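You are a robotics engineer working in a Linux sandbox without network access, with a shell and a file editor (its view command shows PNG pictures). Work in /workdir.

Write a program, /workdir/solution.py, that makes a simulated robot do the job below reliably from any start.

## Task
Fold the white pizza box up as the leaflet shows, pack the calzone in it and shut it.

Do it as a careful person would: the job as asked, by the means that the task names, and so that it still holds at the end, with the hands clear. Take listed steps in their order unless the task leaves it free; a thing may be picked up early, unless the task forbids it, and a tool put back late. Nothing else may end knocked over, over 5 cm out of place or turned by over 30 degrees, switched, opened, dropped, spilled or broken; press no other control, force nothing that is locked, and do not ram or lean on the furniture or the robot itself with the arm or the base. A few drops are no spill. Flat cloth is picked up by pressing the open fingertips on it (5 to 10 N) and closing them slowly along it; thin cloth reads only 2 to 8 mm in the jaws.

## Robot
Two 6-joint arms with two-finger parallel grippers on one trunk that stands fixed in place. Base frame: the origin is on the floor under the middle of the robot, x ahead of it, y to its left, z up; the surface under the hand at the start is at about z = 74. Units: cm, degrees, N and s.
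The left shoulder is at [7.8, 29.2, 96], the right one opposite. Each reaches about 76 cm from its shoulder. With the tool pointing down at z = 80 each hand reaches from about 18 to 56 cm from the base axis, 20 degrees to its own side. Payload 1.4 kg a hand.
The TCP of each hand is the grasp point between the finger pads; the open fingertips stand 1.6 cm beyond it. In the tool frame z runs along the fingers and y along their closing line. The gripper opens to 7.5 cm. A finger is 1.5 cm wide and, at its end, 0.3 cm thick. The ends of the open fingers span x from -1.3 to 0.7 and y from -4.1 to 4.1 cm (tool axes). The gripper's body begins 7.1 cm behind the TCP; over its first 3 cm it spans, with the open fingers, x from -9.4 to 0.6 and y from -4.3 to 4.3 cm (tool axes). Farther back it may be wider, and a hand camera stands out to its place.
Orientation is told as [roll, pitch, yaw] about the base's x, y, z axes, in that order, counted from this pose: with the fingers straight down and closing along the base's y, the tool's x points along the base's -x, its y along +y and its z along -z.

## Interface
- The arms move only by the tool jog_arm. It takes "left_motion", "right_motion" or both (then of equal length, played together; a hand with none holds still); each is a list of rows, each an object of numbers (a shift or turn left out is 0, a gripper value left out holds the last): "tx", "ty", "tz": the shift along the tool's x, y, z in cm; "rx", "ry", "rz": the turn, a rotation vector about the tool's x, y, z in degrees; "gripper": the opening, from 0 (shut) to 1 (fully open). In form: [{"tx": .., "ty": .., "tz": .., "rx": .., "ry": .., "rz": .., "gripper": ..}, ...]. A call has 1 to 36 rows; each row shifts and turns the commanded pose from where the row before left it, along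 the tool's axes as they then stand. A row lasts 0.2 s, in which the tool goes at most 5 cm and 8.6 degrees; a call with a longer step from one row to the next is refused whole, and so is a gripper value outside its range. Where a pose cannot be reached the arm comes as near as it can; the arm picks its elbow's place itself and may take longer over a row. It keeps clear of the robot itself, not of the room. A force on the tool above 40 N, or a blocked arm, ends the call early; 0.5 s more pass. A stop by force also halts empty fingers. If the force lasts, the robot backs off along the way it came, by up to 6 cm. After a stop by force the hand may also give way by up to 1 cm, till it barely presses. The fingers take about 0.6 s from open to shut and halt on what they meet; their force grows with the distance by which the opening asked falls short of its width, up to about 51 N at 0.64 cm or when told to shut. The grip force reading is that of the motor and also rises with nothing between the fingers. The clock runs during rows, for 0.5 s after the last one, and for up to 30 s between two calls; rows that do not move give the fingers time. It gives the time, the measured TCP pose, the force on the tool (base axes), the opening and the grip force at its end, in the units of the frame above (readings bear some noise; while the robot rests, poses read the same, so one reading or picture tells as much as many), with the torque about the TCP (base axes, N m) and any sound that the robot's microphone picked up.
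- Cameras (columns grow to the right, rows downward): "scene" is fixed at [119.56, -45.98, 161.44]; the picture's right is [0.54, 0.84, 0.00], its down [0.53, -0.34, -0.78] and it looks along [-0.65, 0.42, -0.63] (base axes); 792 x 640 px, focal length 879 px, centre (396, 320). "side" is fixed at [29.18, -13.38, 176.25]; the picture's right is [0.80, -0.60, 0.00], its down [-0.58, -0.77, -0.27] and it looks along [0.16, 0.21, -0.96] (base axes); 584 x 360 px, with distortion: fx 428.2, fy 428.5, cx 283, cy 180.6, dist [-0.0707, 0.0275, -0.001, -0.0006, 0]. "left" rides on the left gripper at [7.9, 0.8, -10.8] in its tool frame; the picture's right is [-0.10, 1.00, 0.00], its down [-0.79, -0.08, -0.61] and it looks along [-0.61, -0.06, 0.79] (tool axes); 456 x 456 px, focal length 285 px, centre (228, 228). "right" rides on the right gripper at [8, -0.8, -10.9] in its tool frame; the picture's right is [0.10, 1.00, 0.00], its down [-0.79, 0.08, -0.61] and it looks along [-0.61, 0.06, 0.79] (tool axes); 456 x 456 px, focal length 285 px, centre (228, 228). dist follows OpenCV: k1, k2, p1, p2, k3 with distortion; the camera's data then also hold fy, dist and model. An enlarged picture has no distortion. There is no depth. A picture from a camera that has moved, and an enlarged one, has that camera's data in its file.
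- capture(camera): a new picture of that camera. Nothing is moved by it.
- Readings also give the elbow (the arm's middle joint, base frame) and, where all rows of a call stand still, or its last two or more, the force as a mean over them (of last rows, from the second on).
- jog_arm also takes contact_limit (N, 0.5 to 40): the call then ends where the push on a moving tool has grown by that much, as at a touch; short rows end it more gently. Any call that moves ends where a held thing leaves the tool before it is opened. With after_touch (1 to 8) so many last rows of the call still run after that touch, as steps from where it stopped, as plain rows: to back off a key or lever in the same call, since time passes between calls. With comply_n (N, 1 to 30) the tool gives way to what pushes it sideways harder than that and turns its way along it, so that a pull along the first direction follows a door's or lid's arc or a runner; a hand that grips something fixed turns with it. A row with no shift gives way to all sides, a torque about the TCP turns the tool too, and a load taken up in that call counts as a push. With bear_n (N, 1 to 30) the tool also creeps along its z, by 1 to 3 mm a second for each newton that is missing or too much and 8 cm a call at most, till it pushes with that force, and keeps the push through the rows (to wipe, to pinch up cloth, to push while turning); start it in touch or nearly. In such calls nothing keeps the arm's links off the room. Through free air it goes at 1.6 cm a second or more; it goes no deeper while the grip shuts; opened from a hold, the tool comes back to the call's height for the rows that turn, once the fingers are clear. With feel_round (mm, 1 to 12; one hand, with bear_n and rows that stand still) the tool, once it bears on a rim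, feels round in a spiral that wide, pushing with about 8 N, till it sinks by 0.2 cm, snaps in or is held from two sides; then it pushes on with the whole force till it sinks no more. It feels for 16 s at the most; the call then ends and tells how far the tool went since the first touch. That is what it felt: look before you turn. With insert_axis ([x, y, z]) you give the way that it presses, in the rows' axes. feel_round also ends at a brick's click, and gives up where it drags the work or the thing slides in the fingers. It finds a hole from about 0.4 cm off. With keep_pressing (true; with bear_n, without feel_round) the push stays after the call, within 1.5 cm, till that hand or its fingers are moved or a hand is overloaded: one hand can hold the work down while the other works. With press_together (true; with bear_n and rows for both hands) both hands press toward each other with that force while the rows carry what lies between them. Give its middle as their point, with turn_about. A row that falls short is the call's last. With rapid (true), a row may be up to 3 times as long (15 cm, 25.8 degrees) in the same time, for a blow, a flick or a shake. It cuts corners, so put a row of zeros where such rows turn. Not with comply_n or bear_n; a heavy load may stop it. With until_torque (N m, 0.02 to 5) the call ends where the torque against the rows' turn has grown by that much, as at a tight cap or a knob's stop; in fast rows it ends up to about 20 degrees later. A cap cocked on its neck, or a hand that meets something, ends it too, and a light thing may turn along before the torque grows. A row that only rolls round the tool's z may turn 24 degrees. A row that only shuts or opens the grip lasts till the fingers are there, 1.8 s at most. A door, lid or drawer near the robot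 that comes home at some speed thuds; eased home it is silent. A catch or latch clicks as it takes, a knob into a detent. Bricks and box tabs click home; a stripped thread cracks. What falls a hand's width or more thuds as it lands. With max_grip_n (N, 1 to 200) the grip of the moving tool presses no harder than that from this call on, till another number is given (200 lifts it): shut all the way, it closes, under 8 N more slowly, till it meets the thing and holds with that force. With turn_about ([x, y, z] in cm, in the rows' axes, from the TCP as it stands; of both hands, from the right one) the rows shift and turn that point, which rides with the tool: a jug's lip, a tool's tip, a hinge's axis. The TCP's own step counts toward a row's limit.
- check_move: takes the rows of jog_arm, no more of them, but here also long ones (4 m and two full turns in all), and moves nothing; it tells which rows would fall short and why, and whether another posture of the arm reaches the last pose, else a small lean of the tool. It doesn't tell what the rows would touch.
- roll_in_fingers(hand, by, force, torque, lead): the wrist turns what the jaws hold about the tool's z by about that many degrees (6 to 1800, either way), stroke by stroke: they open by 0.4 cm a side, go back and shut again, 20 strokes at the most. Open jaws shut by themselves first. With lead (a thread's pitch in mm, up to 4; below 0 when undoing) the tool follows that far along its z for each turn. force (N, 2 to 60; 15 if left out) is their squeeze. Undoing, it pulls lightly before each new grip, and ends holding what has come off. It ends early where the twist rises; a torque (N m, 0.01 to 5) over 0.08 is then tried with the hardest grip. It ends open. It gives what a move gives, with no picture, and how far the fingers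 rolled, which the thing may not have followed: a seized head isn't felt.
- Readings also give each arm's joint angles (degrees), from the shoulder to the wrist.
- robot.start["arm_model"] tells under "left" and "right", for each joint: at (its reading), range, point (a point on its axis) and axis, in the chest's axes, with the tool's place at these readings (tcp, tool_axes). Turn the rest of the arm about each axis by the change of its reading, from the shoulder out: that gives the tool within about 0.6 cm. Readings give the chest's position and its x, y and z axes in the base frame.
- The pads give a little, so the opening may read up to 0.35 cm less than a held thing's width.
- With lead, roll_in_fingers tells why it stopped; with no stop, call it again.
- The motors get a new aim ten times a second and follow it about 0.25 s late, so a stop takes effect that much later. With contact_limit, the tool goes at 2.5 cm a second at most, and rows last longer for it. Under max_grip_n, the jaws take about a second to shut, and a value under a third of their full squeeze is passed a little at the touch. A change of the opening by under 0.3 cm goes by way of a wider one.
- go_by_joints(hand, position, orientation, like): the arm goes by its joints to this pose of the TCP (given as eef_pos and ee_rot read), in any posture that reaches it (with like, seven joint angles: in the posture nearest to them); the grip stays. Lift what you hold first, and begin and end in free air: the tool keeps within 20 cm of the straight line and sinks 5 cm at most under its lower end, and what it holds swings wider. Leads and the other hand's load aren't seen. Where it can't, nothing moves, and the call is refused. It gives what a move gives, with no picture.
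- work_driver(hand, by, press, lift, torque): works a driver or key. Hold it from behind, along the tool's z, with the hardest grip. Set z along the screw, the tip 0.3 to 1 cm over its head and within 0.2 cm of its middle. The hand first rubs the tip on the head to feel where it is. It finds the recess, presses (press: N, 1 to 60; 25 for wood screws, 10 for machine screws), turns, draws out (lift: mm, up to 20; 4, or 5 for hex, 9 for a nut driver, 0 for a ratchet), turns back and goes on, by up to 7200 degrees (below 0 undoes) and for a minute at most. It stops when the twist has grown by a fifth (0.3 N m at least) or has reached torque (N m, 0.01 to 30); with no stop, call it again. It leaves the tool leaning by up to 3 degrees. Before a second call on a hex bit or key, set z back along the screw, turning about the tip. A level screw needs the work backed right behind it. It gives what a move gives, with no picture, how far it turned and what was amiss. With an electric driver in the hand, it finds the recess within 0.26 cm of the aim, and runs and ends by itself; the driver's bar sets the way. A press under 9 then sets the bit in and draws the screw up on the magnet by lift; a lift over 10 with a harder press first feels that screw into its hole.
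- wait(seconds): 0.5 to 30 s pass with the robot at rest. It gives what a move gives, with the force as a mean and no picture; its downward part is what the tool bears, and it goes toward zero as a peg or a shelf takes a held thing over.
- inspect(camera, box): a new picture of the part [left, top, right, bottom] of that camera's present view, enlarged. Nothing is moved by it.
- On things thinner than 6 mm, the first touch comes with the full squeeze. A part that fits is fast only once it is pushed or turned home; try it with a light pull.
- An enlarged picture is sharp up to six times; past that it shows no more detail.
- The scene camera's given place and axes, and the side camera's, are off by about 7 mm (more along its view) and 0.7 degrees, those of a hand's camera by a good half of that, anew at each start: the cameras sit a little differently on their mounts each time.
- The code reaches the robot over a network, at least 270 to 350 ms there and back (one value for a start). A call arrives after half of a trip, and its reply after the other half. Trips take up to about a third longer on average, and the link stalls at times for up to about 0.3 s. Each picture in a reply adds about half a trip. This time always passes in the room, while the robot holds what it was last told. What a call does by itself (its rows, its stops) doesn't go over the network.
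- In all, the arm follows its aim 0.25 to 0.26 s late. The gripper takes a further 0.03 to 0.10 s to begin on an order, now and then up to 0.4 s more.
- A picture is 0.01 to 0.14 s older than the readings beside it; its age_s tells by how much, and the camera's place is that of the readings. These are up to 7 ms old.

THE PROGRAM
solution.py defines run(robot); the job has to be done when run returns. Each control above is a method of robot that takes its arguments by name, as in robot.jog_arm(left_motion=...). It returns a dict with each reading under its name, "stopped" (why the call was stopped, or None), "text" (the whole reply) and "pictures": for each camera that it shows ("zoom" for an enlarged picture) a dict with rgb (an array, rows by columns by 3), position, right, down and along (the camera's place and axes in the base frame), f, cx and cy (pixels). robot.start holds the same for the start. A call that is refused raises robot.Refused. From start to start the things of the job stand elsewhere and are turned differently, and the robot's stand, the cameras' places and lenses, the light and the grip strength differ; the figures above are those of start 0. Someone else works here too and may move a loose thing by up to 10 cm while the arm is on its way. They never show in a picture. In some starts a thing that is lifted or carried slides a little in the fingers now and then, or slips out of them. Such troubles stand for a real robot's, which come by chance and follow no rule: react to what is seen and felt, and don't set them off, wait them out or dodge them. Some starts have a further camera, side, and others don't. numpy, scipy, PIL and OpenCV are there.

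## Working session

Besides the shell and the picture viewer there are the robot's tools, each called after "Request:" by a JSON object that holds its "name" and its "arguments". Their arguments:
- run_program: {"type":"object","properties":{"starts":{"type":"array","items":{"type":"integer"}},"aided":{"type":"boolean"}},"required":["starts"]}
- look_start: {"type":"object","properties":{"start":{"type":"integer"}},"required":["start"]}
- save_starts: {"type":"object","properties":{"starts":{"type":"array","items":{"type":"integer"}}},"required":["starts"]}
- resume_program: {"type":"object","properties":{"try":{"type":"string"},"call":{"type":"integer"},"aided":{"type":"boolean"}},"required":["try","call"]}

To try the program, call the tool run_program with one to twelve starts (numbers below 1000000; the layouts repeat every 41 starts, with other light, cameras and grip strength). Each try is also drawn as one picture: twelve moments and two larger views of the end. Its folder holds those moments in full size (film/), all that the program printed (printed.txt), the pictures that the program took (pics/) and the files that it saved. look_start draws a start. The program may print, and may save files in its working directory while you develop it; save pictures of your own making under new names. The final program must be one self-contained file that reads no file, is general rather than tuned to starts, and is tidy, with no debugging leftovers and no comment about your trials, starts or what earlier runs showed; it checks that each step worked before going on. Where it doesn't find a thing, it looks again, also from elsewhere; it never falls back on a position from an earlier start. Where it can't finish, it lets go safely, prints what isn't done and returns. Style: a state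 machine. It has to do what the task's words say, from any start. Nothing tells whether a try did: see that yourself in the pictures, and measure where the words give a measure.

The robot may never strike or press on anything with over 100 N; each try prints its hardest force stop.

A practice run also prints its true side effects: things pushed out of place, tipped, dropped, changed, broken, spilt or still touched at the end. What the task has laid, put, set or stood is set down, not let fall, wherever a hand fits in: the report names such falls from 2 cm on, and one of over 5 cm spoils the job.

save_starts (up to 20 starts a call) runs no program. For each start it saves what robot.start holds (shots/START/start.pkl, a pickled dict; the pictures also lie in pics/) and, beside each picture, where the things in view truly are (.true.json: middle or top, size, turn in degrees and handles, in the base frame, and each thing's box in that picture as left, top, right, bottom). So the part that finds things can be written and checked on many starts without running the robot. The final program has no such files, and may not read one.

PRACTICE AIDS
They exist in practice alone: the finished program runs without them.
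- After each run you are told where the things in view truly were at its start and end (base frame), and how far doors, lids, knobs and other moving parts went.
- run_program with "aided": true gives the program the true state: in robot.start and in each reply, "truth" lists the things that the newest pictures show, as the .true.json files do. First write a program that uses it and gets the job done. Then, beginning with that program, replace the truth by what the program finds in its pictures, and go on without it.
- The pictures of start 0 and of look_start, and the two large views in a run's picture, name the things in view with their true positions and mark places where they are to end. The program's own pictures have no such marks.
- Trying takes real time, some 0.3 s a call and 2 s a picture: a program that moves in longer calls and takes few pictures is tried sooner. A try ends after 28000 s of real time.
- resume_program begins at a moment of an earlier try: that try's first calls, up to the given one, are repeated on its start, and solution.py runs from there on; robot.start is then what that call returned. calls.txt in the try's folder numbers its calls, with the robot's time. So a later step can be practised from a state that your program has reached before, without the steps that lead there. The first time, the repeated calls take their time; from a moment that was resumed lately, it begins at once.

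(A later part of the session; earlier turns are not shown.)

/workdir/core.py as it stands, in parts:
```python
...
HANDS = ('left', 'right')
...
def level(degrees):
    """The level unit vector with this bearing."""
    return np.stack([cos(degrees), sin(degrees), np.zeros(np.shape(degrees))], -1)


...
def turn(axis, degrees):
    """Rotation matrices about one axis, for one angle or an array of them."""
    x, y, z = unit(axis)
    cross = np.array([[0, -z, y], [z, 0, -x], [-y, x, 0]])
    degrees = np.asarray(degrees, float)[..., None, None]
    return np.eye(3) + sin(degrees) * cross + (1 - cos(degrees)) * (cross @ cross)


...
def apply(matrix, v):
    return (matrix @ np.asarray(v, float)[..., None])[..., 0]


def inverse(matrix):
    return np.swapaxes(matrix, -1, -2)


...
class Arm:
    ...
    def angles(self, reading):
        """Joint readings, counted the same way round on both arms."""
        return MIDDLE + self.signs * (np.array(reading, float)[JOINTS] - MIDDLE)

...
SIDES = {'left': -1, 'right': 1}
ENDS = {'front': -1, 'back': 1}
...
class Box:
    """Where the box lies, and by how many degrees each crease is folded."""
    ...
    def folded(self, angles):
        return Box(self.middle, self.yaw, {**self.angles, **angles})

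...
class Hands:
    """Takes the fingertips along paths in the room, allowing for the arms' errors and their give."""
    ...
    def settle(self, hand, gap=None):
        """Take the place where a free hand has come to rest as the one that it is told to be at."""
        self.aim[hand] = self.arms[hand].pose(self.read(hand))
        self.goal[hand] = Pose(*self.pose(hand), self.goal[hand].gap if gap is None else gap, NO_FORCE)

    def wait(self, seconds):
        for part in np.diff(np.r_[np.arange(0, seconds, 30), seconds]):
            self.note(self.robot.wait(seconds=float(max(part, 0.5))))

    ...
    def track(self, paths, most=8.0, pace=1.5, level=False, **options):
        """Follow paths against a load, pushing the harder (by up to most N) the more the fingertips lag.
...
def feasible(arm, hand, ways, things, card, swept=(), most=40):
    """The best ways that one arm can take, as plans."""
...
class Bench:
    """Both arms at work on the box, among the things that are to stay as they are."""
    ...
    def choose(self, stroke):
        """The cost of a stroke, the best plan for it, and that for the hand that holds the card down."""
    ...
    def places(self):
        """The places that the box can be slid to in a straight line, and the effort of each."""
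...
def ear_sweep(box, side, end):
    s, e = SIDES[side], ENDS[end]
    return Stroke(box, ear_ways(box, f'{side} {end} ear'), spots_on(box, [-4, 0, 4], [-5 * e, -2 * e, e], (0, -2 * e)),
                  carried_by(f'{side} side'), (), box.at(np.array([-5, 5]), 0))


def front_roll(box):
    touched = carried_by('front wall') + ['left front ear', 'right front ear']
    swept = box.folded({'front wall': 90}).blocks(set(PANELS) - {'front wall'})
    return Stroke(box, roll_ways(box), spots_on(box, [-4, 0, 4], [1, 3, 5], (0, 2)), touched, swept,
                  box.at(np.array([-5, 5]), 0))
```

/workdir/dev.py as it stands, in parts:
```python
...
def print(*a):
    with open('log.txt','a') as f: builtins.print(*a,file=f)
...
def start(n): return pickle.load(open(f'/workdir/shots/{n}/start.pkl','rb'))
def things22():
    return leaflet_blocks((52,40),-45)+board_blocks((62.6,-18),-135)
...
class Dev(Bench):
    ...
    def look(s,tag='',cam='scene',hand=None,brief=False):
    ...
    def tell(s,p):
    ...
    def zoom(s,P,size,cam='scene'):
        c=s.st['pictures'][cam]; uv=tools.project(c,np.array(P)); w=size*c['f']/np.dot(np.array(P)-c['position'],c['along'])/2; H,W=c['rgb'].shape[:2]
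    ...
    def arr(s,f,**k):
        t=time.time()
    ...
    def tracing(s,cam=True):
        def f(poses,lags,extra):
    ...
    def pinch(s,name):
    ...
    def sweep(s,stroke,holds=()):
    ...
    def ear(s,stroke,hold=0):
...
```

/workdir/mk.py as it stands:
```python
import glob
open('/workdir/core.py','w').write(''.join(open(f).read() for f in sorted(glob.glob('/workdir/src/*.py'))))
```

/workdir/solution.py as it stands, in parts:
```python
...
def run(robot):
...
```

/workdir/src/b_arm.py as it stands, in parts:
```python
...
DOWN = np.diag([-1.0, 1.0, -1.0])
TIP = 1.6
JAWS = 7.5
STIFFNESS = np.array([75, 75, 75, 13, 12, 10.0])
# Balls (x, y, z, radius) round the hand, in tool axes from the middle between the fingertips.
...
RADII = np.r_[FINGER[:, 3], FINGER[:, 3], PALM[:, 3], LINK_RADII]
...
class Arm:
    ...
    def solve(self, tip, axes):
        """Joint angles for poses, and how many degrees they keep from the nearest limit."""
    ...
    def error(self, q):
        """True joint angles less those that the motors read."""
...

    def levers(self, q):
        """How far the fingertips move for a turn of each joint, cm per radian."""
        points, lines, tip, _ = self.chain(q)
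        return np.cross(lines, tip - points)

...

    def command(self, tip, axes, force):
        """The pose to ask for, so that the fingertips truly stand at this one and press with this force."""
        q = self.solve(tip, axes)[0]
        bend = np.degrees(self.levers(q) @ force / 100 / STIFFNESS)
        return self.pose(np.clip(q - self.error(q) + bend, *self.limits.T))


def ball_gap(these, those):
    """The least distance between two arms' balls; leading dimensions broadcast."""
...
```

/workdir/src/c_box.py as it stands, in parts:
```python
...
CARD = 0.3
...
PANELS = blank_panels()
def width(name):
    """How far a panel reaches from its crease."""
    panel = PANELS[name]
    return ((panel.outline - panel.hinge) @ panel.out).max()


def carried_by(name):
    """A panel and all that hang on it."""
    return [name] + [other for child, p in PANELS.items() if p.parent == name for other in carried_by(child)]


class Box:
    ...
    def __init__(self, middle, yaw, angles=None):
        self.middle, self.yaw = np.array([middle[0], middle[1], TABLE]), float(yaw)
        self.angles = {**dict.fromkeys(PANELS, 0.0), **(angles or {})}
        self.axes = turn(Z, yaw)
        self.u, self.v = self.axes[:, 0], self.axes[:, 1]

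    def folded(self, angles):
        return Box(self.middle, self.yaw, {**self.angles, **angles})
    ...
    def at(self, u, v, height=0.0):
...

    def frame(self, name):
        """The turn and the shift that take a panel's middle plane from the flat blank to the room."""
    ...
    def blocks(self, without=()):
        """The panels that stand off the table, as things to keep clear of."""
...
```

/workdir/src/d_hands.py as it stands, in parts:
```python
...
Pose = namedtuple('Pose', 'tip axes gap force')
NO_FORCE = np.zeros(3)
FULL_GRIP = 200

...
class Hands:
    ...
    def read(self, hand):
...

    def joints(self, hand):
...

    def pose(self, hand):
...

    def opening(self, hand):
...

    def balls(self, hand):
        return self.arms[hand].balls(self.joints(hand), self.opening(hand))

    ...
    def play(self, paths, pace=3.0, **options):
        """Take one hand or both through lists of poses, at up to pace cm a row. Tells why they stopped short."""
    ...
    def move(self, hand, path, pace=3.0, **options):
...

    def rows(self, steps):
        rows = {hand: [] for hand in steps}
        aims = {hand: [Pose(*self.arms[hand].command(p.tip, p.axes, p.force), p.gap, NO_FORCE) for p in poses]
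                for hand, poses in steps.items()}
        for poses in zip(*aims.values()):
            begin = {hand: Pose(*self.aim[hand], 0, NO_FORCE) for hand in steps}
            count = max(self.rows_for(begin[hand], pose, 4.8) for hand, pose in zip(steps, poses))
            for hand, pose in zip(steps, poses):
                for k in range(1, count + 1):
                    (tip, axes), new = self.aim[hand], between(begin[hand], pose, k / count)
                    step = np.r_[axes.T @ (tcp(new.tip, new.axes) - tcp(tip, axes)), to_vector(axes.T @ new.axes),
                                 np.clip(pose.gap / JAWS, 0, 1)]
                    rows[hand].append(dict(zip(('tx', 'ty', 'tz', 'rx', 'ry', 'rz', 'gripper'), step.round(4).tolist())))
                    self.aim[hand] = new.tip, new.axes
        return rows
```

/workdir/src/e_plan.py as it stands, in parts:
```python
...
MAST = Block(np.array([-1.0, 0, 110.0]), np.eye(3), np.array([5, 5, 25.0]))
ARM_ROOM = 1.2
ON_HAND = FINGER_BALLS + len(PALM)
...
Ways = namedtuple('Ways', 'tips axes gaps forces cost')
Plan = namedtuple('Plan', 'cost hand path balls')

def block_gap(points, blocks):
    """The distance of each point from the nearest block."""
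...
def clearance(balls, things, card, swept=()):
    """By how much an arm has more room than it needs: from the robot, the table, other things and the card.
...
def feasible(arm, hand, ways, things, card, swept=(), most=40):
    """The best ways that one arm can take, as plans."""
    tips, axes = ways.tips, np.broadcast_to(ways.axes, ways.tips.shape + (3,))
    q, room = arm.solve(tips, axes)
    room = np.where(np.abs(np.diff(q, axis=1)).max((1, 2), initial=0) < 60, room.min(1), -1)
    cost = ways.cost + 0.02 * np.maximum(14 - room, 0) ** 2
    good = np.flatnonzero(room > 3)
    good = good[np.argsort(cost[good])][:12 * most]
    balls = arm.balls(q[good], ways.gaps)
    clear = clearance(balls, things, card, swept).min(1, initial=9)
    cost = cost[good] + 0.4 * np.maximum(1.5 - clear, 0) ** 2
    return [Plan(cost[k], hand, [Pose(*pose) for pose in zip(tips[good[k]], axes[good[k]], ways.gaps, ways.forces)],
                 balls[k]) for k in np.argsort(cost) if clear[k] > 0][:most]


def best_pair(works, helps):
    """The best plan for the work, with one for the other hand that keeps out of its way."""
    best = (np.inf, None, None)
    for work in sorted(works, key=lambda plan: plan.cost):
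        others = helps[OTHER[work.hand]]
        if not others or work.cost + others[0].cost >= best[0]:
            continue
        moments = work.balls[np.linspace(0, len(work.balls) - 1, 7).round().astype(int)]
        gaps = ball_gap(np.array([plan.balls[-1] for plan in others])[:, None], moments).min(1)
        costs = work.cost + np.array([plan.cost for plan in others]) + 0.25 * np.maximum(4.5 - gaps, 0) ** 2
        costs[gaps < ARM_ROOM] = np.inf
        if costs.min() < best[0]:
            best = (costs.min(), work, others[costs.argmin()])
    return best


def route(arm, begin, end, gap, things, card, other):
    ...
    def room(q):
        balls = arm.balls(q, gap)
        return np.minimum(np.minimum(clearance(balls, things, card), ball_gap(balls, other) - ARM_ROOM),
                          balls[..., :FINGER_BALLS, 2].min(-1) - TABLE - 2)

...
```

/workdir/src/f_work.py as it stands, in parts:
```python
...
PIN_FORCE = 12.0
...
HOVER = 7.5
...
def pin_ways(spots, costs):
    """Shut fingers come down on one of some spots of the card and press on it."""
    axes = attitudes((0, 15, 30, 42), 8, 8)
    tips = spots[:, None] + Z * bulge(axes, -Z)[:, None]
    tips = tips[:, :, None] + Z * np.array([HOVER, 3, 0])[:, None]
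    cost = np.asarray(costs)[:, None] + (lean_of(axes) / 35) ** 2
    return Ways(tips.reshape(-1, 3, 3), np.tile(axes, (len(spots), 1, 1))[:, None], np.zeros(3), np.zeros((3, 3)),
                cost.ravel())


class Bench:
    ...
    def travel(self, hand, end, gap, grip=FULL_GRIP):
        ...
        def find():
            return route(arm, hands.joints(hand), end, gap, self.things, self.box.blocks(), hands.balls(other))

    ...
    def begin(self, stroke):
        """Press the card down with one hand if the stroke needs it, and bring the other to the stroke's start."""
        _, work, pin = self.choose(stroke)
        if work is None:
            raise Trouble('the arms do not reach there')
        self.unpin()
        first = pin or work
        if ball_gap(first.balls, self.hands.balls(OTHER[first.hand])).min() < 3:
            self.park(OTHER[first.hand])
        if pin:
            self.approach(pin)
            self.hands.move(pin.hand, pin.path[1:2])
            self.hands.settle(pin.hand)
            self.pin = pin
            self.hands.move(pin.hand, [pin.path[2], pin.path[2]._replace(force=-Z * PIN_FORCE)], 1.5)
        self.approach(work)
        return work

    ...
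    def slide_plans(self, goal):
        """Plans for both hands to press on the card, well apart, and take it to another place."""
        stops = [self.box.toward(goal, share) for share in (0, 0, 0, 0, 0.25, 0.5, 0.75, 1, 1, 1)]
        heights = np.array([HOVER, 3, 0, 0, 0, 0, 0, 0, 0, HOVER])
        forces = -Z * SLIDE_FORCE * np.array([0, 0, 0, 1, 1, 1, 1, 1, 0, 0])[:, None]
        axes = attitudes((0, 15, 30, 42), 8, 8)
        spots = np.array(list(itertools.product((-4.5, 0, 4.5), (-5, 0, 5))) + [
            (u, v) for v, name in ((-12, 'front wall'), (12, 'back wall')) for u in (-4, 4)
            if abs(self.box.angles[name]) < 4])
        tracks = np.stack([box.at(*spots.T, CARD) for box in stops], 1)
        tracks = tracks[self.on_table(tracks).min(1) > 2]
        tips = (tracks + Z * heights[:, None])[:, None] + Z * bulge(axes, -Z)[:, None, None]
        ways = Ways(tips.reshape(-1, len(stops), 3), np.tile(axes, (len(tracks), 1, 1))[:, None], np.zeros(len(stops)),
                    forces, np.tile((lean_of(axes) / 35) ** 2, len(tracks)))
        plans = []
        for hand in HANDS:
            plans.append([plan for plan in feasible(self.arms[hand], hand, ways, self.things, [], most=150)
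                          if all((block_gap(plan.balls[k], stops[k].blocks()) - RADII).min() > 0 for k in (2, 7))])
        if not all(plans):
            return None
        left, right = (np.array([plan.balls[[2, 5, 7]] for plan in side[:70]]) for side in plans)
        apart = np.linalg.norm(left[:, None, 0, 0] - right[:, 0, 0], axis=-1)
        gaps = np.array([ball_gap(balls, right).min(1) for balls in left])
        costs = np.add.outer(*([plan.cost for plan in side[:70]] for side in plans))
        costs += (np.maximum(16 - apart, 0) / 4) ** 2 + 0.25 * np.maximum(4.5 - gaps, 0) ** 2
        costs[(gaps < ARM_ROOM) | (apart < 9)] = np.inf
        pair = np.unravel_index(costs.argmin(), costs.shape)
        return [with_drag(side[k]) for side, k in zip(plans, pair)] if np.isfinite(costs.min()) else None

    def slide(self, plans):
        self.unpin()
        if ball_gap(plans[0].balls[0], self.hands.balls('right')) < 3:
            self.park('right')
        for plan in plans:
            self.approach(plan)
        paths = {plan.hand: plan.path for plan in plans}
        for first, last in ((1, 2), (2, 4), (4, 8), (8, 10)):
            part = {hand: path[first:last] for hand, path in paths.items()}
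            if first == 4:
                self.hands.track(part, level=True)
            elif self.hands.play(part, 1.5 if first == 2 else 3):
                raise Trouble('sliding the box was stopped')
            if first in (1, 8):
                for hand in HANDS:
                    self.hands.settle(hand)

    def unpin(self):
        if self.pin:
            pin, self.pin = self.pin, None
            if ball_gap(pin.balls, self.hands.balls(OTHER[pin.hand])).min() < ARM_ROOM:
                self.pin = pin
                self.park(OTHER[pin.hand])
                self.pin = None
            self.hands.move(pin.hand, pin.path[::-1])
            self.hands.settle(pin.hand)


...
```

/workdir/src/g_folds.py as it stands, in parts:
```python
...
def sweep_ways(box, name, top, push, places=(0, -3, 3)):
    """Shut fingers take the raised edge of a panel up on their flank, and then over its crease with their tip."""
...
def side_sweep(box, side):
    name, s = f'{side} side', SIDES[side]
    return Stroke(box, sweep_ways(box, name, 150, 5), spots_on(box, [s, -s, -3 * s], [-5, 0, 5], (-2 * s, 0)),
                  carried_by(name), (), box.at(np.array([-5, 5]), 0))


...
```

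Request:
{"name": "resume_program", "arguments": {"try": "034_start22", "call": 262, "aided": true}}

```text
start 22: the program ran to its end; ended at 546 s after 3 calls; force stops 0; side effects: none; picture: runs/035_start22/film.png
truly, at the start (base frame, cm): white pizza box middle [38.5, 2.6, 74.1], turned 48.0 degrees; calzone middle [62.6, -18.0, 76.7], turned -144.0 degrees; white pizza box inside top [38.4, 2.7, 74.3], turned 48.0 degrees; white pizza box back wall middle [29.8, 10.5, 74.1], turned to -0.0 degrees (shut 90.0, open 0.0); white pizza box right back ear middle [37.4, 18.9, 74.1], turned to 0.0 degrees (shut 90.0, open 0.0); white pizza box lid middle [21.4, 18.1, 74.1], turned to 0.0 degrees (shut 90.0, open 0.0); white pizza box right lid wing middle [28.1, 26.0, 74.1], turned to 0.0 degrees (shut 90.0, open 0.0); white pizza box left back ear middle [22.2, 2.1, 74.1], turned to 0.0 degrees (shut 90.0, open 0.0); white pizza box right side middle [46.1, 11.0, 74.1], turned to 0.0 degrees (shut 90.0, open 0.0); white pizza box left lid wing middle [14.2, 10.7, 74.1], turned to 0.0 degrees (shut 90.0, open 0.0); white pizza box left side middle [30.9, -5.8, 74.1], turned to 0.0 degrees (shut 90.0, open 0.0); white pizza box left front ear middle [39.6, -13.7, 74.1], turned to -0.0 degrees (shut 90.0, open 0.0); white pizza box lid flap middle [13.4, 25.4, 74.1], turned to 0.0 degrees (shut 90.0, open 0.0); white pizza box front wall middle [47.3, -5.4, 74.1], turned to -0.0 degrees (shut 90.0, open 0.0); white pizza box right front ear middle [54.8, 3.1, 74.1], turned to -0.0 degrees (shut 90.0, open 0.0); white pizza box wall top middle [49.5, -7.4, 74.1], turned to -0.0 degrees (shut 90.0, open 0.0)
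truly, at the end (base frame, cm): white pizza box middle [35.7, 6.9, 74.1], turned 64.0 degrees; calzone middle [62.6, -18.0, 76.7], turned -144.0 degrees; white pizza box inside top [35.5, 7.0, 74.3], turned 64.0 degrees; white pizza box left back ear middle [22.3, 5.4, 76.9], turned to 32.1 degrees (shut 90.0, open 0.0); white pizza box left side middle [31.8, -1.0, 76.8], turned to 86.8 degrees (shut 90.0, open 0.0); white pizza box back wall middle [25.1, 12.1, 74.2], turned to 0.0 degrees (shut 90.0, open 0.0); white pizza box right back ear middle [30.8, 16.7, 77.5], turned to 92.1 degrees (shut 90.0, open 0.0); white pizza box left front ear middle [41.2, -2.4, 77.0], turned to 84.3 degrees (shut 90.0, open 0.0); white pizza box right side middle [39.8, 15.4, 76.7], turned to 73.4 degrees (shut 90.0, open 0.0); white pizza box lid middle [14.9, 17.1, 74.2], turned to -0.0 degrees (shut 90.0, open 0.0); white pizza box left lid wing middle [10.1, 8.1, 74.2], turned to 0.1 degrees (shut 90.0, open 0.0); white pizza box right front ear middle [46.6, 8.9, 77.5], turned to 87.7 degrees (shut 90.0, open 0.0); white pizza box front wall middle [46.3, 1.7, 74.2], turned to 0.0 degrees (shut 90.0, open 0.0); white pizza box wall top middle [49.0, 0.4, 74.2], turned to 0.4 degrees (shut 90.0, open 0.0); white pizza box right lid wing middle [19.2, 26.5, 74.2], turned to 0.1 degrees (shut 90.0, open 0.0); white pizza box inner wall middle [51.6, -0.9, 74.2], turned to -0.1 degrees (shut 90.0, open 0.0)
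truly, parts that move: white pizza box back wall turns from 90 (shut) to 0 (open) degrees: -0 at the start, -0 to 0.1 on the way, 0 at the end; white pizza box right back ear turns from 90 (shut) to 0 (open) degrees: 0 at the start, 0 to 92.1 on the way, 92.1 at the end; white pizza box lid turns from 90 (shut) to 0 (open) degrees: 0 at the start, -0.1 to 0 on the way, -0 at the end; white pizza box right lid wing turns from 90 (shut) to 0 (open) degrees: 0 at the start, 0 to 0.1 on the way, 0.1 at the end; white pizza box left back ear turns from 90 (shut) to 0 (open) degrees: 0 at the start, 0 to 32.1 on the way, 32.1 at the end; white pizza box right side turns from 90 (shut) to 0 (open) degrees: 0 at the start, 0 to 77.1 on the way, 73.4 at the end; white pizza box left lid wing turns from 90 (shut) to 0 (open) degrees: 0 at the start, 0 to 0.1 on the way, 0.1 at the end; white pizza box left side turns from 90 (shut) to 0 (open) degrees: 0 at the start, 0 to 86.8 on the way, 86.8 at the end
```

```bash
cd /workdir && ./lg
```

```text
/workdir/runs/035_start22
#263 t544   box(35.8,7.1,63.7,0) ls=87 lfe=84 lbe=32 rs=73 rfe=88 rbe=92
None
#265 t546 free  box(35.7,6.9,63.7,0) ls=87 lfe=84 lbe=32 rs=73 rfe=88 rbe=92
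TROUBLE there is no place for the box where the arms reach it
```

```bash
cd /workdir && cat t5.py; cat > t6.py <<'E'
from dev import *
import builtins
st=start(22)
class R: start=st
b=Bench(Hands(R,st)); b.things=things22(); b.edge=(level(45),14)
A={'left side':87,'right side':73,'left front ear':84,'left back ear':32,'right front ear':88,'right back ear':92}
b.box=Box((35.7,6.9),63.7,A)
t=time.time(); pl=b.places(); builtins.print(len(pl),time.time()-t)
out=[]
for e,box in pl[::12]:
    c1=b.choose(pinch(box,'inner wall'))[0]; 
    c2=b.choose(front_roll(box.folded({'inner wall':28})))[0] 
    out.append((e,*box.middle[:2],box.yaw,c1,c2))
out=np.array(out); builtins.print(time.time()-t, np.isfinite(out[:,4]).sum(), np.isfinite(out[:,5]).sum())
builtins.print(out[np.isfinite(out[:,4])][:25]); builtins.print(out[np.isfinite(out[:,5])][:25])
E
python3 t6.py
```

```text
from dev import *
from builtins import print
import sys
class R: start=start(22)
b=Bench(Hands(R,R.start)); b.things=[]
def tray(x,y,yaw):
    b.box=Box((x,y),yaw); out=[]
    for side,s in SIDES.items():
        n=side+' side'; P=b.plans(pinch_ways(b.box,n),carried_by(n)); out.append(min([p.cost for p in P],default=np.inf))
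        b.box=b.box.folded({n:15}); out.append(b.choose(sweep_ways(b.box,n,150,5),spots_on(b.box,[-1*s,-3*s],[-5,0,5],(-2*s,0)),carried_by(n))[0]); b.box=b.box.folded({n:85})
    for side,s in SIDES.items():
      for end,e in ENDS.items():
        n=f'{side} {end} ear'; out.append(b.choose(ear_ways(b.box,n),spots_on(b.box,[-4,0,4],[-5*e,-2*e,e],(0,-2*e)),carried_by(side+' side'))[0])
    P=b.plans(pinch_ways(b.box,'inner wall'),carried_by('front wall')); out.append(min([p.cost for p in P],default=np.inf))
    return out
for yaw in eval(sys.argv[1]):
  for x,y in ((32,8),(32,18),(38,2),(38,10),(38,18),(44,8),(44,16)):
    o=tray(x,y,yaw); print(yaw,x,y,' '.join(f'{c:4.1f}' for c in o),flush=True)
280 0.5219628810882568
3.005636215209961 0 10
[]
[[  0.64  35.7    6.9   47.7     inf   1.87]
 [  0.71  35.7    3.9   47.7     inf   1.87]
 [  0.74  32.7    0.9   55.7     inf   1.77]
 [  1.05  32.7    9.9   39.7     inf   1.02]
 [  1.31  35.7    3.9   31.7     inf   0.59]
 [  1.39  38.7   18.9   47.7     inf   3.07]
 [  1.45  32.7   12.9   31.7     inf   0.68]
 [  1.59  32.7   15.9   31.7     inf   0.79]
 [  1.94  32.7    6.9   15.7     inf   0.43]
 [  2.03  32.7    0.9  111.7     inf   4.01]]
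```

```bash
cd /workdir && python3 - <<'E'
import re
def sub(f,a,b,n=1):
    s=open(f).read(); assert a in s,(f,a); open(f,'w').write(s.replace(a,b,n))
f='src/b_arm.py'
sub(f,"return np.cross(lines, tip - points)","return np.cross(lines, tip[..., None, :] - points)")
s=open(f).read(); i=s.index("    def command(self")
open(f,'w').write(s[:i]+'''    def told(self, q, force=NO_FORCE):
        """The joint angles to ask for, so that the arm truly stands at these and presses with this force."""
        bend = np.degrees(apply(self.levers(q), force) / 100 / STIFFNESS)
        return np.clip(q - self.error(q) + bend, *self.limits.T)

    def shells(self, q, gap, force=NO_FORCE):
        """The arm's balls where they truly are, and where the robot's own guard takes them to be."""
        return np.stack([self.balls(q, gap), self.balls(self.told(q, force), gap)], -3)


def arm_gap(these, those):
    """The least distance between two arms' shells; leading dimensions broadcast."""
    these, those = (np.float32(shells - [30, 0, 95]) for shells in (these, those))
    squares = (these ** 2).sum(-1)[..., None] + (those ** 2).sum(-1)[..., None, :] - 2 * these @ inverse(those)
    return (np.sqrt(np.abs(squares)) - np.float32(RADII[:, None] + RADII)).min((-1, -2, -3))
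''')
sub(f,"TIP = 1.6\n","TIP = 1.6\nNO_FORCE = np.zeros(3)\n")
f='src/d_hands.py'
sub(f,"NO_FORCE = np.zeros(3)\n","")
sub(f,'''    def balls(self, hand):
        return self.arms[hand].balls(self.joints(hand), self.opening(hand))''','''    def shells(self, hand):
        return self.arms[hand].shells(self.joints(hand), self.opening(hand), self.goal[hand].force)''')
sub(f,'''        aims = {hand: [Pose(*self.arms[hand].command(p.tip, p.axes, p.force), p.gap, NO_FORCE) for p in poses]
                for hand, poses in steps.items()}
''','''        aims = {hand: [self.command(hand, pose) for pose in poses] for hand, poses in steps.items()}
''')
sub(f,'''    def rows(self, steps):''','''    def command(self, hand, pose):
        arm = self.arms[hand]
        return Pose(*arm.pose(arm.told(arm.solve(pose.tip, pose.axes)[0], pose.force)), pose.gap, NO_FORCE)

    def rows(self, steps):''')
f='src/e_plan.py'
sub(f,"ARM_ROOM = 1.2","ARM_ROOM = 1.5")
sub(f,"'cost hand path balls'","'cost hand path shells'")
sub(f,'''    return [Plan(cost[k], hand, [Pose(*pose) for pose in zip(tips[good[k]], axes[good[k]], ways.gaps, ways.forces)],
                 balls[k]) for k in np.argsort(cost) if clear[k] > 0][:most]''','''    order = [k for k in np.argsort(cost) if clear[k] > 0][:most]
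    return [Plan(cost[k], hand, [Pose(*pose) for pose in zip(tips[good[k]], axes[good[k]], ways.gaps, ways.forces)], shells)
            for k, shells in zip(order, arm.shells(q[good[order]], ways.gaps, ways.forces))]''')
sub(f,'''        moments = work.balls[np.linspace(0, len(work.balls) - 1, 7).round().astype(int)]
        gaps = ball_gap(np.array([plan.balls[-1] for plan in others])[:, None], moments).min(1)
        costs = work.cost + np.array([plan.cost for plan in others]) + 0.25 * np.maximum(4.5 - gaps, 0) ** 2
        costs[gaps < ARM_ROOM] = np.inf
''','''        others = [plan for plan in others if work.cost + plan.cost < best[0]]
        shells, gaps = np.array([plan.shells[-1] for plan in others]), np.full(len(others), 99.0)
        for moment in work.shells[::-1]:
            clear = gaps > ARM_ROOM
            gaps[clear] = np.minimum(gaps[clear], arm_gap(shells[clear], moment))
        costs = work.cost + np.array([plan.cost for plan in others]) + 0.25 * np.maximum(4.5 - gaps, 0) ** 2
        costs[gaps <= ARM_ROOM] = np.inf
''')
sub(f,'''        balls = arm.balls(q, gap)
        return np.minimum(np.minimum(clearance(balls, things, card), ball_gap(balls, other) - ARM_ROOM),''','''        shells = arm.shells(q, gap)
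        balls = shells[..., 0, :, :]
        return np.minimum(np.minimum(clearance(balls, things, card), arm_gap(shells, other) - ARM_ROOM),''')
f='src/f_work.py'
s=open(f).read()
s=s.replace("hands.balls(other)","hands.shells(other)").replace("ball_gap(first.balls, self.hands.balls(","arm_gap(first.shells, self.hands.shells(").replace("ball_gap(pin.balls, self.hands.balls(","arm_gap(pin.shells, self.hands.shells(")
s=s.replace("ball_gap(plans[0].balls[0], self.hands.balls('right'))","arm_gap(plans[0].shells[0], self.hands.shells('right'))")
s=s.replace("block_gap(plan.balls[k], stops","block_gap(plan.shells[k, 0], stops").replace("plan.balls[[2, 5, 7]]","plan.shells[[1, 3, 5, 7, 9]]")
s=s.replace("left[:, None, 0, 0] - right[:, 0, 0]","left[:, None, 1, 0, 0] - right[:, 1, 0, 0]").replace("[ball_gap(balls, right).min(1) for balls in left]","[arm_gap(shells, right).min(1) for shells in left]")
s=s.replace('''np.array([HOVER, 3, 0])[:, None]''','''np.array([HOVER, 3, 0, 0])[:, None]''').replace('''    return Ways(tips.reshape(-1, 3, 3), np.tile(axes, (len(spots), 1, 1))[:, None], np.zeros(3), np.zeros((3, 3)),
                cost.ravel())''','''    return Ways(tips.reshape(-1, 4, 3), np.tile(axes, (len(spots), 1, 1))[:, None], np.zeros(4),
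                -Z * np.array([0, 0, 0, PIN_FORCE])[:, None], cost.ravel())''')
s=s.replace("[pin.path[2], pin.path[2]._replace(force=-Z * PIN_FORCE)], 1.5)","pin.path[2:], 1.5)")
s=s.replace("self.hands.move(pin.hand, pin.path[::-1])","self.hands.play({pin.hand: pin.path[-2::-1]})")
open(f,'w').write(s)
E
grep -n "ball_gap\|\.balls" src/*.py dev.py | cut -c1-150; python3 mk.py && cat > t7.py <<'E'
from dev import *
from builtins import print
import cProfile,pstats
st=start(22)
class R: start=st
b=Bench(Hands(R,st)); b.things=things22(); b.edge=(level(45),14)
A={'left side':92,'right side':92}
b.box=Box((38.5,2.6),48,A)
def f():
  for s in SIDES:
    for e in ENDS:
        t=time.time(); k=ear_sweep(b.box,s,e); t1=time.time(); print(s,e,b.choose(k)[0],round(t1-t,2),round(time.time()-t1,2))
  t=time.time(); print(b.slide_plans(Box((35,6),60,A)) is not None,time.time()-t)
cProfile.run('f()','/tmp/p'); pstats.Stats('/tmp/p').sort_stats('cumtime').print_stats(12)
E
python3 t7.py | cut -c1-150 | grep -v '^$'
```

```text
src/b_arm.py:136:        return np.stack([self.balls(q, gap), self.balls(self.told(q, force), gap)], -3)
src/e_plan.py:72:    balls = arm.balls(q[good], ways.gaps)
left front 2.00240317921236 0.01 0.25
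left back inf 0.01 0.09
right front inf 0.01 0.01
right back 1.8886458770675165 0.01 0.17
True 2.4055488109588623
Wed Dec 23 19:56:07 2026    /tmp/p
         2424878 function calls (2402524 primitive calls) in 2.956 seconds
   Ordered by: cumulative time
   List reduced from 178 to 12 due to restriction <12>
   ncalls  tottime  percall  cumtime  percall filename:lineno(function)
        1    0.000    0.000    2.959    2.959 {built-in method builtins.exec}
        1    0.000    0.000    2.959    2.959 <string>:1(<module>)
        1    0.001    0.001    2.959    2.959 /workdir/t7.py:9(f)
        1    0.002    0.002    2.405    2.405 /workdir/core.py:760(slide_plans)
      323    0.001    0.000    1.726    0.005 {built-in method builtins.all}
      881    0.003    0.000    1.725    0.002 /workdir/core.py:777(<genexpr>)
      589    0.037    0.000    1.677    0.003 /workdir/core.py:319(blocks)
34695/12349    0.170    0.000    1.575    0.000 /workdir/core.py:301(frame)
     8823    0.029    0.000    1.191    0.000 /workdir/core.py:315(outline)
       12    0.008    0.001    1.033    0.086 /workdir/core.py:523(feasible)
       12    0.095    0.008    0.870    0.072 /workdir/core.py:482(clearance)
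```

```bash
cd /workdir && python3 - <<'E'
def sub(f,a,b,n=1):
    s=open(f).read(); assert a in s,(f,a); open(f,'w').write(s.replace(a,b,n))
f='src/c_box.py'
sub(f,'''        self.u, self.v = self.axes[:, 0], self.axes[:, 1]
''','''        self.u, self.v = self.axes[:, 0], self.axes[:, 1]
        self.frames = {'base': (self.axes, self.middle + Z * CARD / 2)}
''')
sub(f,'''        panel = PANELS[name]
        if panel.parent is None:
            return self.axes, self.middle + Z * CARD / 2
        axes, shift = self.frame(panel.parent)
        fold = turn(np.cross(panel.out, Z), self.angles[name])
        return axes @ fold, shift + axes @ (panel.hinge - fold @ panel.hinge)
''','''        if name not in self.frames:
            panel = PANELS[name]
            axes, shift = self.frame(panel.parent)
            fold = turn((panel.out[1], -panel.out[0], 0), self.angles[name])
            self.frames[name] = axes @ fold, shift + axes @ (panel.hinge - fold @ panel.hinge)
        return self.frames[name]
''')
f='src/f_work.py'
sub(f,'''        plans = []
        for hand in HANDS:
            plans.append([plan for plan in feasible(self.arms[hand], hand, ways, self.things, [], most=150)
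                          if all((block_gap(plan.shells[k, 0], stops[k].blocks()) - RADII).min() > 0 for k in (2, 7))])
''','''        card = {k: stops[k].blocks() for k in (2, 7)}
        plans = [[plan for plan in feasible(self.arms[hand], hand, ways, self.things, [], most=150)
                  if all((block_gap(plan.shells[k, 0], card[k]) - RADII).min() > 0 for k in card)] for hand in HANDS]
''')
sub('src/g_folds.py',"sweep_ways(box, name, 150, 5)","sweep_ways(box, name, 166, 5)")
E
python3 mk.py; cat > solution.py <<'E'
import sys; sys.path.insert(0,'/workdir')
from dev import *
def run(robot):
    b=Dev(robot); H=b.hands
    try:
        def crack(name):
            b.arr(lambda box:[pinch(box,name)])
            for k in range(4):
                b.pinch(name); A=b.box.angles
                if sum(A[n] for n in ([name] if name!='inner wall' else carried_by('front wall')))>20: break
        crack('inner wall')
        for side in SIDES:
            crack(side+' side'); b.arr(lambda box:[side_sweep(box,side)]); b.sweep(side_sweep(b.box,side),(25,))
        b.unpin(); b.look('WALLS')
        todo=[(s,e) for e in ENDS for s in SIDES]
        while todo:
            todo.sort(key=lambda k:b.choose(ear_sweep(b.box,*k))[0]); k=todo.pop(0); print(k)
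            b.arr(lambda box:[ear_sweep(box,*k)]); b.ear(ear_sweep(b.box,*k),15)
        b.unpin(); b.look('EARS'); b.zoom(b.box.at(0,0,3),40)
        b.arr(lambda box:[front_roll(box)])
        b.look('before roll')
        p=b.begin(front_roll(b.box)); b.tell(p); h=p.hand; P=p.path; b.look('at start'); b.tracing()
        H.move(h,P[1:2]); H.settle(h); H.move(h,P[2:5],1.0); H.track({h:P[5:]},max_grip_n=25); b.zoom(b.box.at(0,-8,3),30)
        H.move(h,[H.goal[h]._replace(gap=0)]*5,max_grip_n=40); b.look('squeezed',h,h)
        H.move(h,[P[-1]._replace(gap=3,force=NO_FORCE)]*3+[P[-1]._replace(gap=3,force=NO_FORCE,tip=P[-1].tip+Z*8)]); H.settle(h); b.look('done'); b.zoom(b.box.at(0,-8,3),30)
        b.unpin()
    except Trouble as e: print('TROUBLE',e)
E
```

```text
(no output)
```

Request:
{"name": "run_program", "arguments": {"starts": [22], "aided": true}}

```text
start 22: the program ran to its end; ended at 460 s after 203 calls; force stops 0; side effects: none; picture: runs/036_start22/film.png
truly, at the start (base frame, cm): white pizza box middle [38.5, 2.6, 74.1], turned 48.0 degrees; calzone middle [62.6, -18.0, 76.7], turned -144.0 degrees; white pizza box inside top [38.4, 2.7, 74.3], turned 48.0 degrees; white pizza box back wall middle [29.8, 10.5, 74.1], turned to -0.0 degrees (shut 90.0, open 0.0); white pizza box right back ear middle [37.4, 18.9, 74.1], turned to 0.0 degrees (shut 90.0, open 0.0); white pizza box lid middle [21.4, 18.1, 74.1], turned to 0.0 degrees (shut 90.0, open 0.0); white pizza box right lid wing middle [28.1, 26.0, 74.1], turned to 0.0 degrees (shut 90.0, open 0.0); white pizza box left back ear middle [22.2, 2.1, 74.1], turned to 0.0 degrees (shut 90.0, open 0.0); white pizza box right side middle [46.1, 11.0, 74.1],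 turned to 0.0 degrees (shut 90.0, open 0.0); white pizza box left lid wing middle [14.2, 10.7, 74.1], turned to 0.0 degrees (shut 90.0, open 0.0); white pizza box left side middle [30.9, -5.8, 74.1], turned to 0.0 degrees (shut 90.0, open 0.0); white pizza box left front ear middle [39.6, -13.7, 74.1], turned to -0.0 degrees (shut 90.0, open 0.0); white pizza box lid flap middle [13.4, 25.4, 74.1], turned to 0.0 degrees (shut 90.0, open 0.0); white pizza box front wall middle [47.3, -5.4, 74.1], turned to -0.0 degrees (shut 90.0, open 0.0); white pizza box right front ear middle [54.8, 3.1, 74.1], turned to -0.0 degrees (shut 90.0, open 0.0); white pizza box wall top middle [49.5, -7.4, 74.1], turned to -0.0 degrees (shut 90.0, open 0.0)
truly, at the end (base frame, cm): white pizza box middle [34.8, 5.3, 74.1], turned 49.0 degrees; calzone middle [62.6, -18.0, 76.7], turned -144.0 degrees; white pizza box inside top [34.6, 5.4, 74.3], turned 49.0 degrees; white pizza box right back ear middle [32.3, 15.4, 77.1], turned to 95.9 degrees (shut 90.0, open 0.0); white pizza box left front ear middle [37.4, -4.9, 77.1], turned to 93.4 degrees (shut 90.0, open 0.0); white pizza box back wall middle [25.9, 13.1, 74.1], turned to 0.0 degrees (shut 90.0, open 0.0); white pizza box front wall middle [43.7, -2.5, 74.2], turned to 0.0 degrees (shut 90.0, open 0.0); white pizza box left side middle [28.9, -1.4, 76.8], turned to 84.5 degrees (shut 90.0, open 0.0); white pizza box wall top middle [46.0, -4.4, 74.2], turned to 3.3 degrees (shut 90.0, open 0.0); white pizza box right side middle [40.6, 12.0, 76.8], turned to 84.7 degrees (shut 90.0, open 0.0); white pizza box lid middle [17.3, 20.5, 74.1], turned to -0.0 degrees (shut 90.0, open 0.0); white pizza box inner wall middle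 [47.9, -6.1, 75.5], turned to 26.2 degrees (shut 90.0, open 0.0); white pizza box right front ear middle [50.2, 5.9, 76.6], turned to -35.1 degrees (shut 90.0, open 0.0); white pizza box left back ear middle [19.4, 4.3, 76.6], turned to -43.2 degrees (shut 90.0, open 0.0); white pizza box right lid wing middle [23.8, 28.5, 74.2], turned to 0.1 degrees (shut 90.0, open 0.0); white pizza box left lid wing middle [10.3, 12.9, 74.2], turned to 0.1 degrees (shut 90.0, open 0.0)
truly, parts that move: white pizza box back wall turns from 90 (shut) to 0 (open) degrees: -0 at the start, -0.2 to 0.9 on the way, 0 at the end; white pizza box right back ear turns from 90 (shut) to 0 (open) degrees: 0 at the start, -76.2 to 160.7 on the way, 95.9 at the end; white pizza box lid turns from 90 (shut) to 0 (open) degrees: 0 at the start, -0.2 to 0.2 on the way, -0 at the end; white pizza box right lid wing turns from 90 (shut) to 0 (open) degrees: 0 at the start, 0 to 0.1 on the way, 0.1 at the end; white pizza box left back ear turns from 90 (shut) to 0 (open) degrees: 0 at the start, -76.2 to 0.2 on the way, -43.2 at the end; white pizza box right side turns from 90 (shut) to 0 (open) degrees: 0 at the start, 0 to 160.2 on the way, 84.7 at the end; white pizza box left lid wing turns from 90 (shut) to 0 (open) degrees: 0 at the start, 0 to 0.1 on the way, 0.1 at the end; white pizza box left side turns from 90 (shut) to 0 (open) degrees: 0 at the start, 0 to 160.2 on the way, 84.5 at the end
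```

```bash
cd /workdir; ./lg | cut -c1-190
```

```text
/workdir/runs/036_start22
#1 t0   box(38.5,2.6,47.7,0) 
#6 t16 rolled r tip(-3.7 -16.6 1.8) goal(-3.1 -16.5 3.0) F(3 -3 16) g5.43 box(38.5,2.6,47.9,0) wt=10 iw=39
#8 t20 pinched inner wall  box(38.4,2.7,47.7,0) wt=2 iw=15
#13 t35 rolled r tip(-3.6 -16.6 1.7) goal(-3.0 -16.5 2.9) F(-0 -2 17) g4.83 box(38.4,2.7,47.7,0) wt=7 iw=60
#15 t40 pinched inner wall  box(38.2,2.9,47.9,0) wt=2 iw=27
  slid to [38.2  5.9 74. ] 47.873438497593526 25
#25 t57 slid  box(38.2,5.3,48.3,0) wt=2 iw=27
#31 t77 rolled l tip(-9.1 0.1 0.8) goal(-9.8 -0.0 2.8) F(0 -1 16) g1.35 box(38.2,5.3,48.3,0) wt=2 iw=27 ls=16
#33 t82 pinched left side  box(38.5,5.7,49.0,0) wt=2 iw=27 ls=16
#38 t97 rolled l tip(-10.3 0.3 2.0) goal(-9.8 0.0 2.8) F(-3 3 16) g4.72 box(38.5,5.7,49.2,0) wt=2 iw=27 ls=63
#40 t102 pinched left side  box(38.6,5.8,49.2,0) wt=2 iw=27 ls=30
   right cost 0.3 z [ 0.42  0.08 -0.91] x [0.32 0.92 0.23] pin (array([3.  , 0.  , 0.38]), array([-0.26,  0.02, -0.97]))
#64 t134 top r tip(-5.3 -0.1 1.6) goal(-4.8 -0.1 1.4) F(-10 -2 15) g0.0 box(38.6,5.9,49.0,0) wt=2 iw=27 ls=160 lfe=-74 lbe=-74
#66 t160 held r tip(-5.3 -0.0 1.5) goal(-4.9 -0.1 1.4) F(-9 -2 15) g0.0 box(38.7,6.0,48.8,0) wt=2 iw=27 ls=160 lfe=-76 lbe=-76
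#68 t165 swept  box(38.7,6.0,48.8,0) wt=2 iw=27 ls=96 lfe=-44 lbe=-44
#74 t182 rolled l tip(9.1 -0.1 2.0) goal(9.6 0.0 2.8) F(-2 -2 17) g4.89 box(38.9,6.1,49.0,0) wt=2 iw=26 ls=96 lfe=-43 lbe=-43 rs=17
#76 t187 pinched right side  box(38.9,6.2,49.0,0) wt=2 iw=26 ls=96 lfe=-43 lbe=-43 rs=17
#81 t201 rolled l tip(10.0 -0.1 2.0) goal(10.1 0.0 2.8) F(2 2 16) g4.67 box(38.7,6.0,48.8,0) wt=3 iw=26 ls=95 lfe=-43 lbe=-43 rs=65
#83 t206 pinched right side  box(38.7,6.0,48.8,0) wt=3 iw=26 ls=95 lfe=-43 lbe=-43 rs=30
   left cost 0.9 z [-0.14 -0.4  -0.91] x [-0.96 -0.19  0.23] pin (array([-3.  , -0.  ,  0.38]), array([ 0.19,  0.17, -0.97]))
#107 t240 top l tip(4.7 2.8 1.6) goal(4.7 3.0 1.4) F(5 5 12) g0.0 box(38.7,6.0,49.0,0) wt=3 iw=26 ls=95 lfe=-43 lbe=-43 rs=160 rfe=-74 rbe=-74
#109 t267 held l tip(4.7 2.8 1.6) goal(4.7 3.0 1.4) F(4 5 12) g0.0 box(38.7,6.0,48.8,0) wt=3 iw=26 ls=95 lfe=-43 lbe=-43 rs=160 rfe=-76 rbe=-76
#111 t271 swept  box(38.7,6.0,48.8,0) wt=3 iw=26 ls=95 lfe=-43 lbe=-43 rs=96 rfe=-44 rbe=-44
#113 t274 WALLS  box(38.7,6.0,48.8,0) wt=3 iw=26 ls=95 lfe=-43 lbe=-43 rs=96 rfe=-44 rbe=-44
('right', 'back')
   left cost 1.8 z [-0.42 -0.39 -0.82] x [ 0.63  0.53 -0.57] pin (array([-0.  , -5.  ,  0.49]), array([ 0.26, -0.02, -0.97]))
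#140 t314 top l tip(6.5 5.4 1.3) goal(6.3 5.0 1.4) F(-1 2 0) g0.0 box(38.6,5.9,49.2,0) wt=3 iw=26 ls=95 lfe=-43 lbe=-43 rs=89 rfe=-44 rbe=161
#143 t332 folded  box(38.7,5.9,49.2,0) wt=3 iw=26 ls=95 lfe=-43 lbe=-43 rs=86 rfe=-44 rbe=96
('left', 'front')
  slid to [35.7  5.9 74. ] 33.19564969178063 57
#156 t373 slid  box(36.4,6.2,38.3,0) wt=3 iw=26 ls=95 lfe=-43 lbe=-43 rs=86 rfe=-43 rbe=96
   right cost 1.7 z [ 0.34  0.44 -0.83] x [-0.52 -0.65 -0.55] pin (array([0.  , 2.  , 0.49]), array([-0.16, -0.2 , -0.97]))
#183 t409 top r tip(-6.6 -5.8 1.4) goal(-6.7 -5.6 1.5) F(-6 1 1) g0.0 box(36.4,7.0,38.8,0) fw=-1 wt=3 iw=26 ls=90 lfe=156 lbe=-43 rs=79 rfe=-34 rbe=96
#186 t427 folded  box(36.4,6.9,38.8,0) fw=-1 wt=3 iw=26 ls=84 lfe=94 lbe=-43 rs=79 rfe=-34 rbe=96
('right', 'front')
  slid to [36.4  6.9 74. ] 70.80609503284904 48
#203 t460 slid  box(34.8,5.3,49.0,0) wt=3 iw=26 ls=84 lfe=93 lbe=-43 rs=85 rfe=-35 rbe=96
TROUBLE the arms do not reach there
```

```bash
cd /workdir && cp solution.py s36.py && cat > solution.py <<'E'
import time,os
def run(robot):
    t0=time.time(); L=[]
    def T(n,f):
        t=time.time(); r=f(); L.append(f"{n} {time.time()-t:.1f}")
    T('wait20',lambda:robot.wait(seconds=20))
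    T('jog36',lambda:robot.jog_arm(left_motion=[{'tz':-0.1}]*36))
    T('jog36',lambda:robot.jog_arm(left_motion=[{'tz':0.1}]*36))
    for k in range(3): T('jog1',lambda:robot.jog_arm(left_motion=[{'tz':0.1}]))
    for c in ('scene','left','left'): T(c,lambda:robot.capture(camera=c))
    T('zoom',lambda:robot.inspect(camera='scene',box=[200,200,500,440]))
    open('log.txt','w').write(f"{t0%1000:.1f} {time.time()%1000:.1f} {os.cpu_count()} {L}\n")
E
```

```text
(no output)
```

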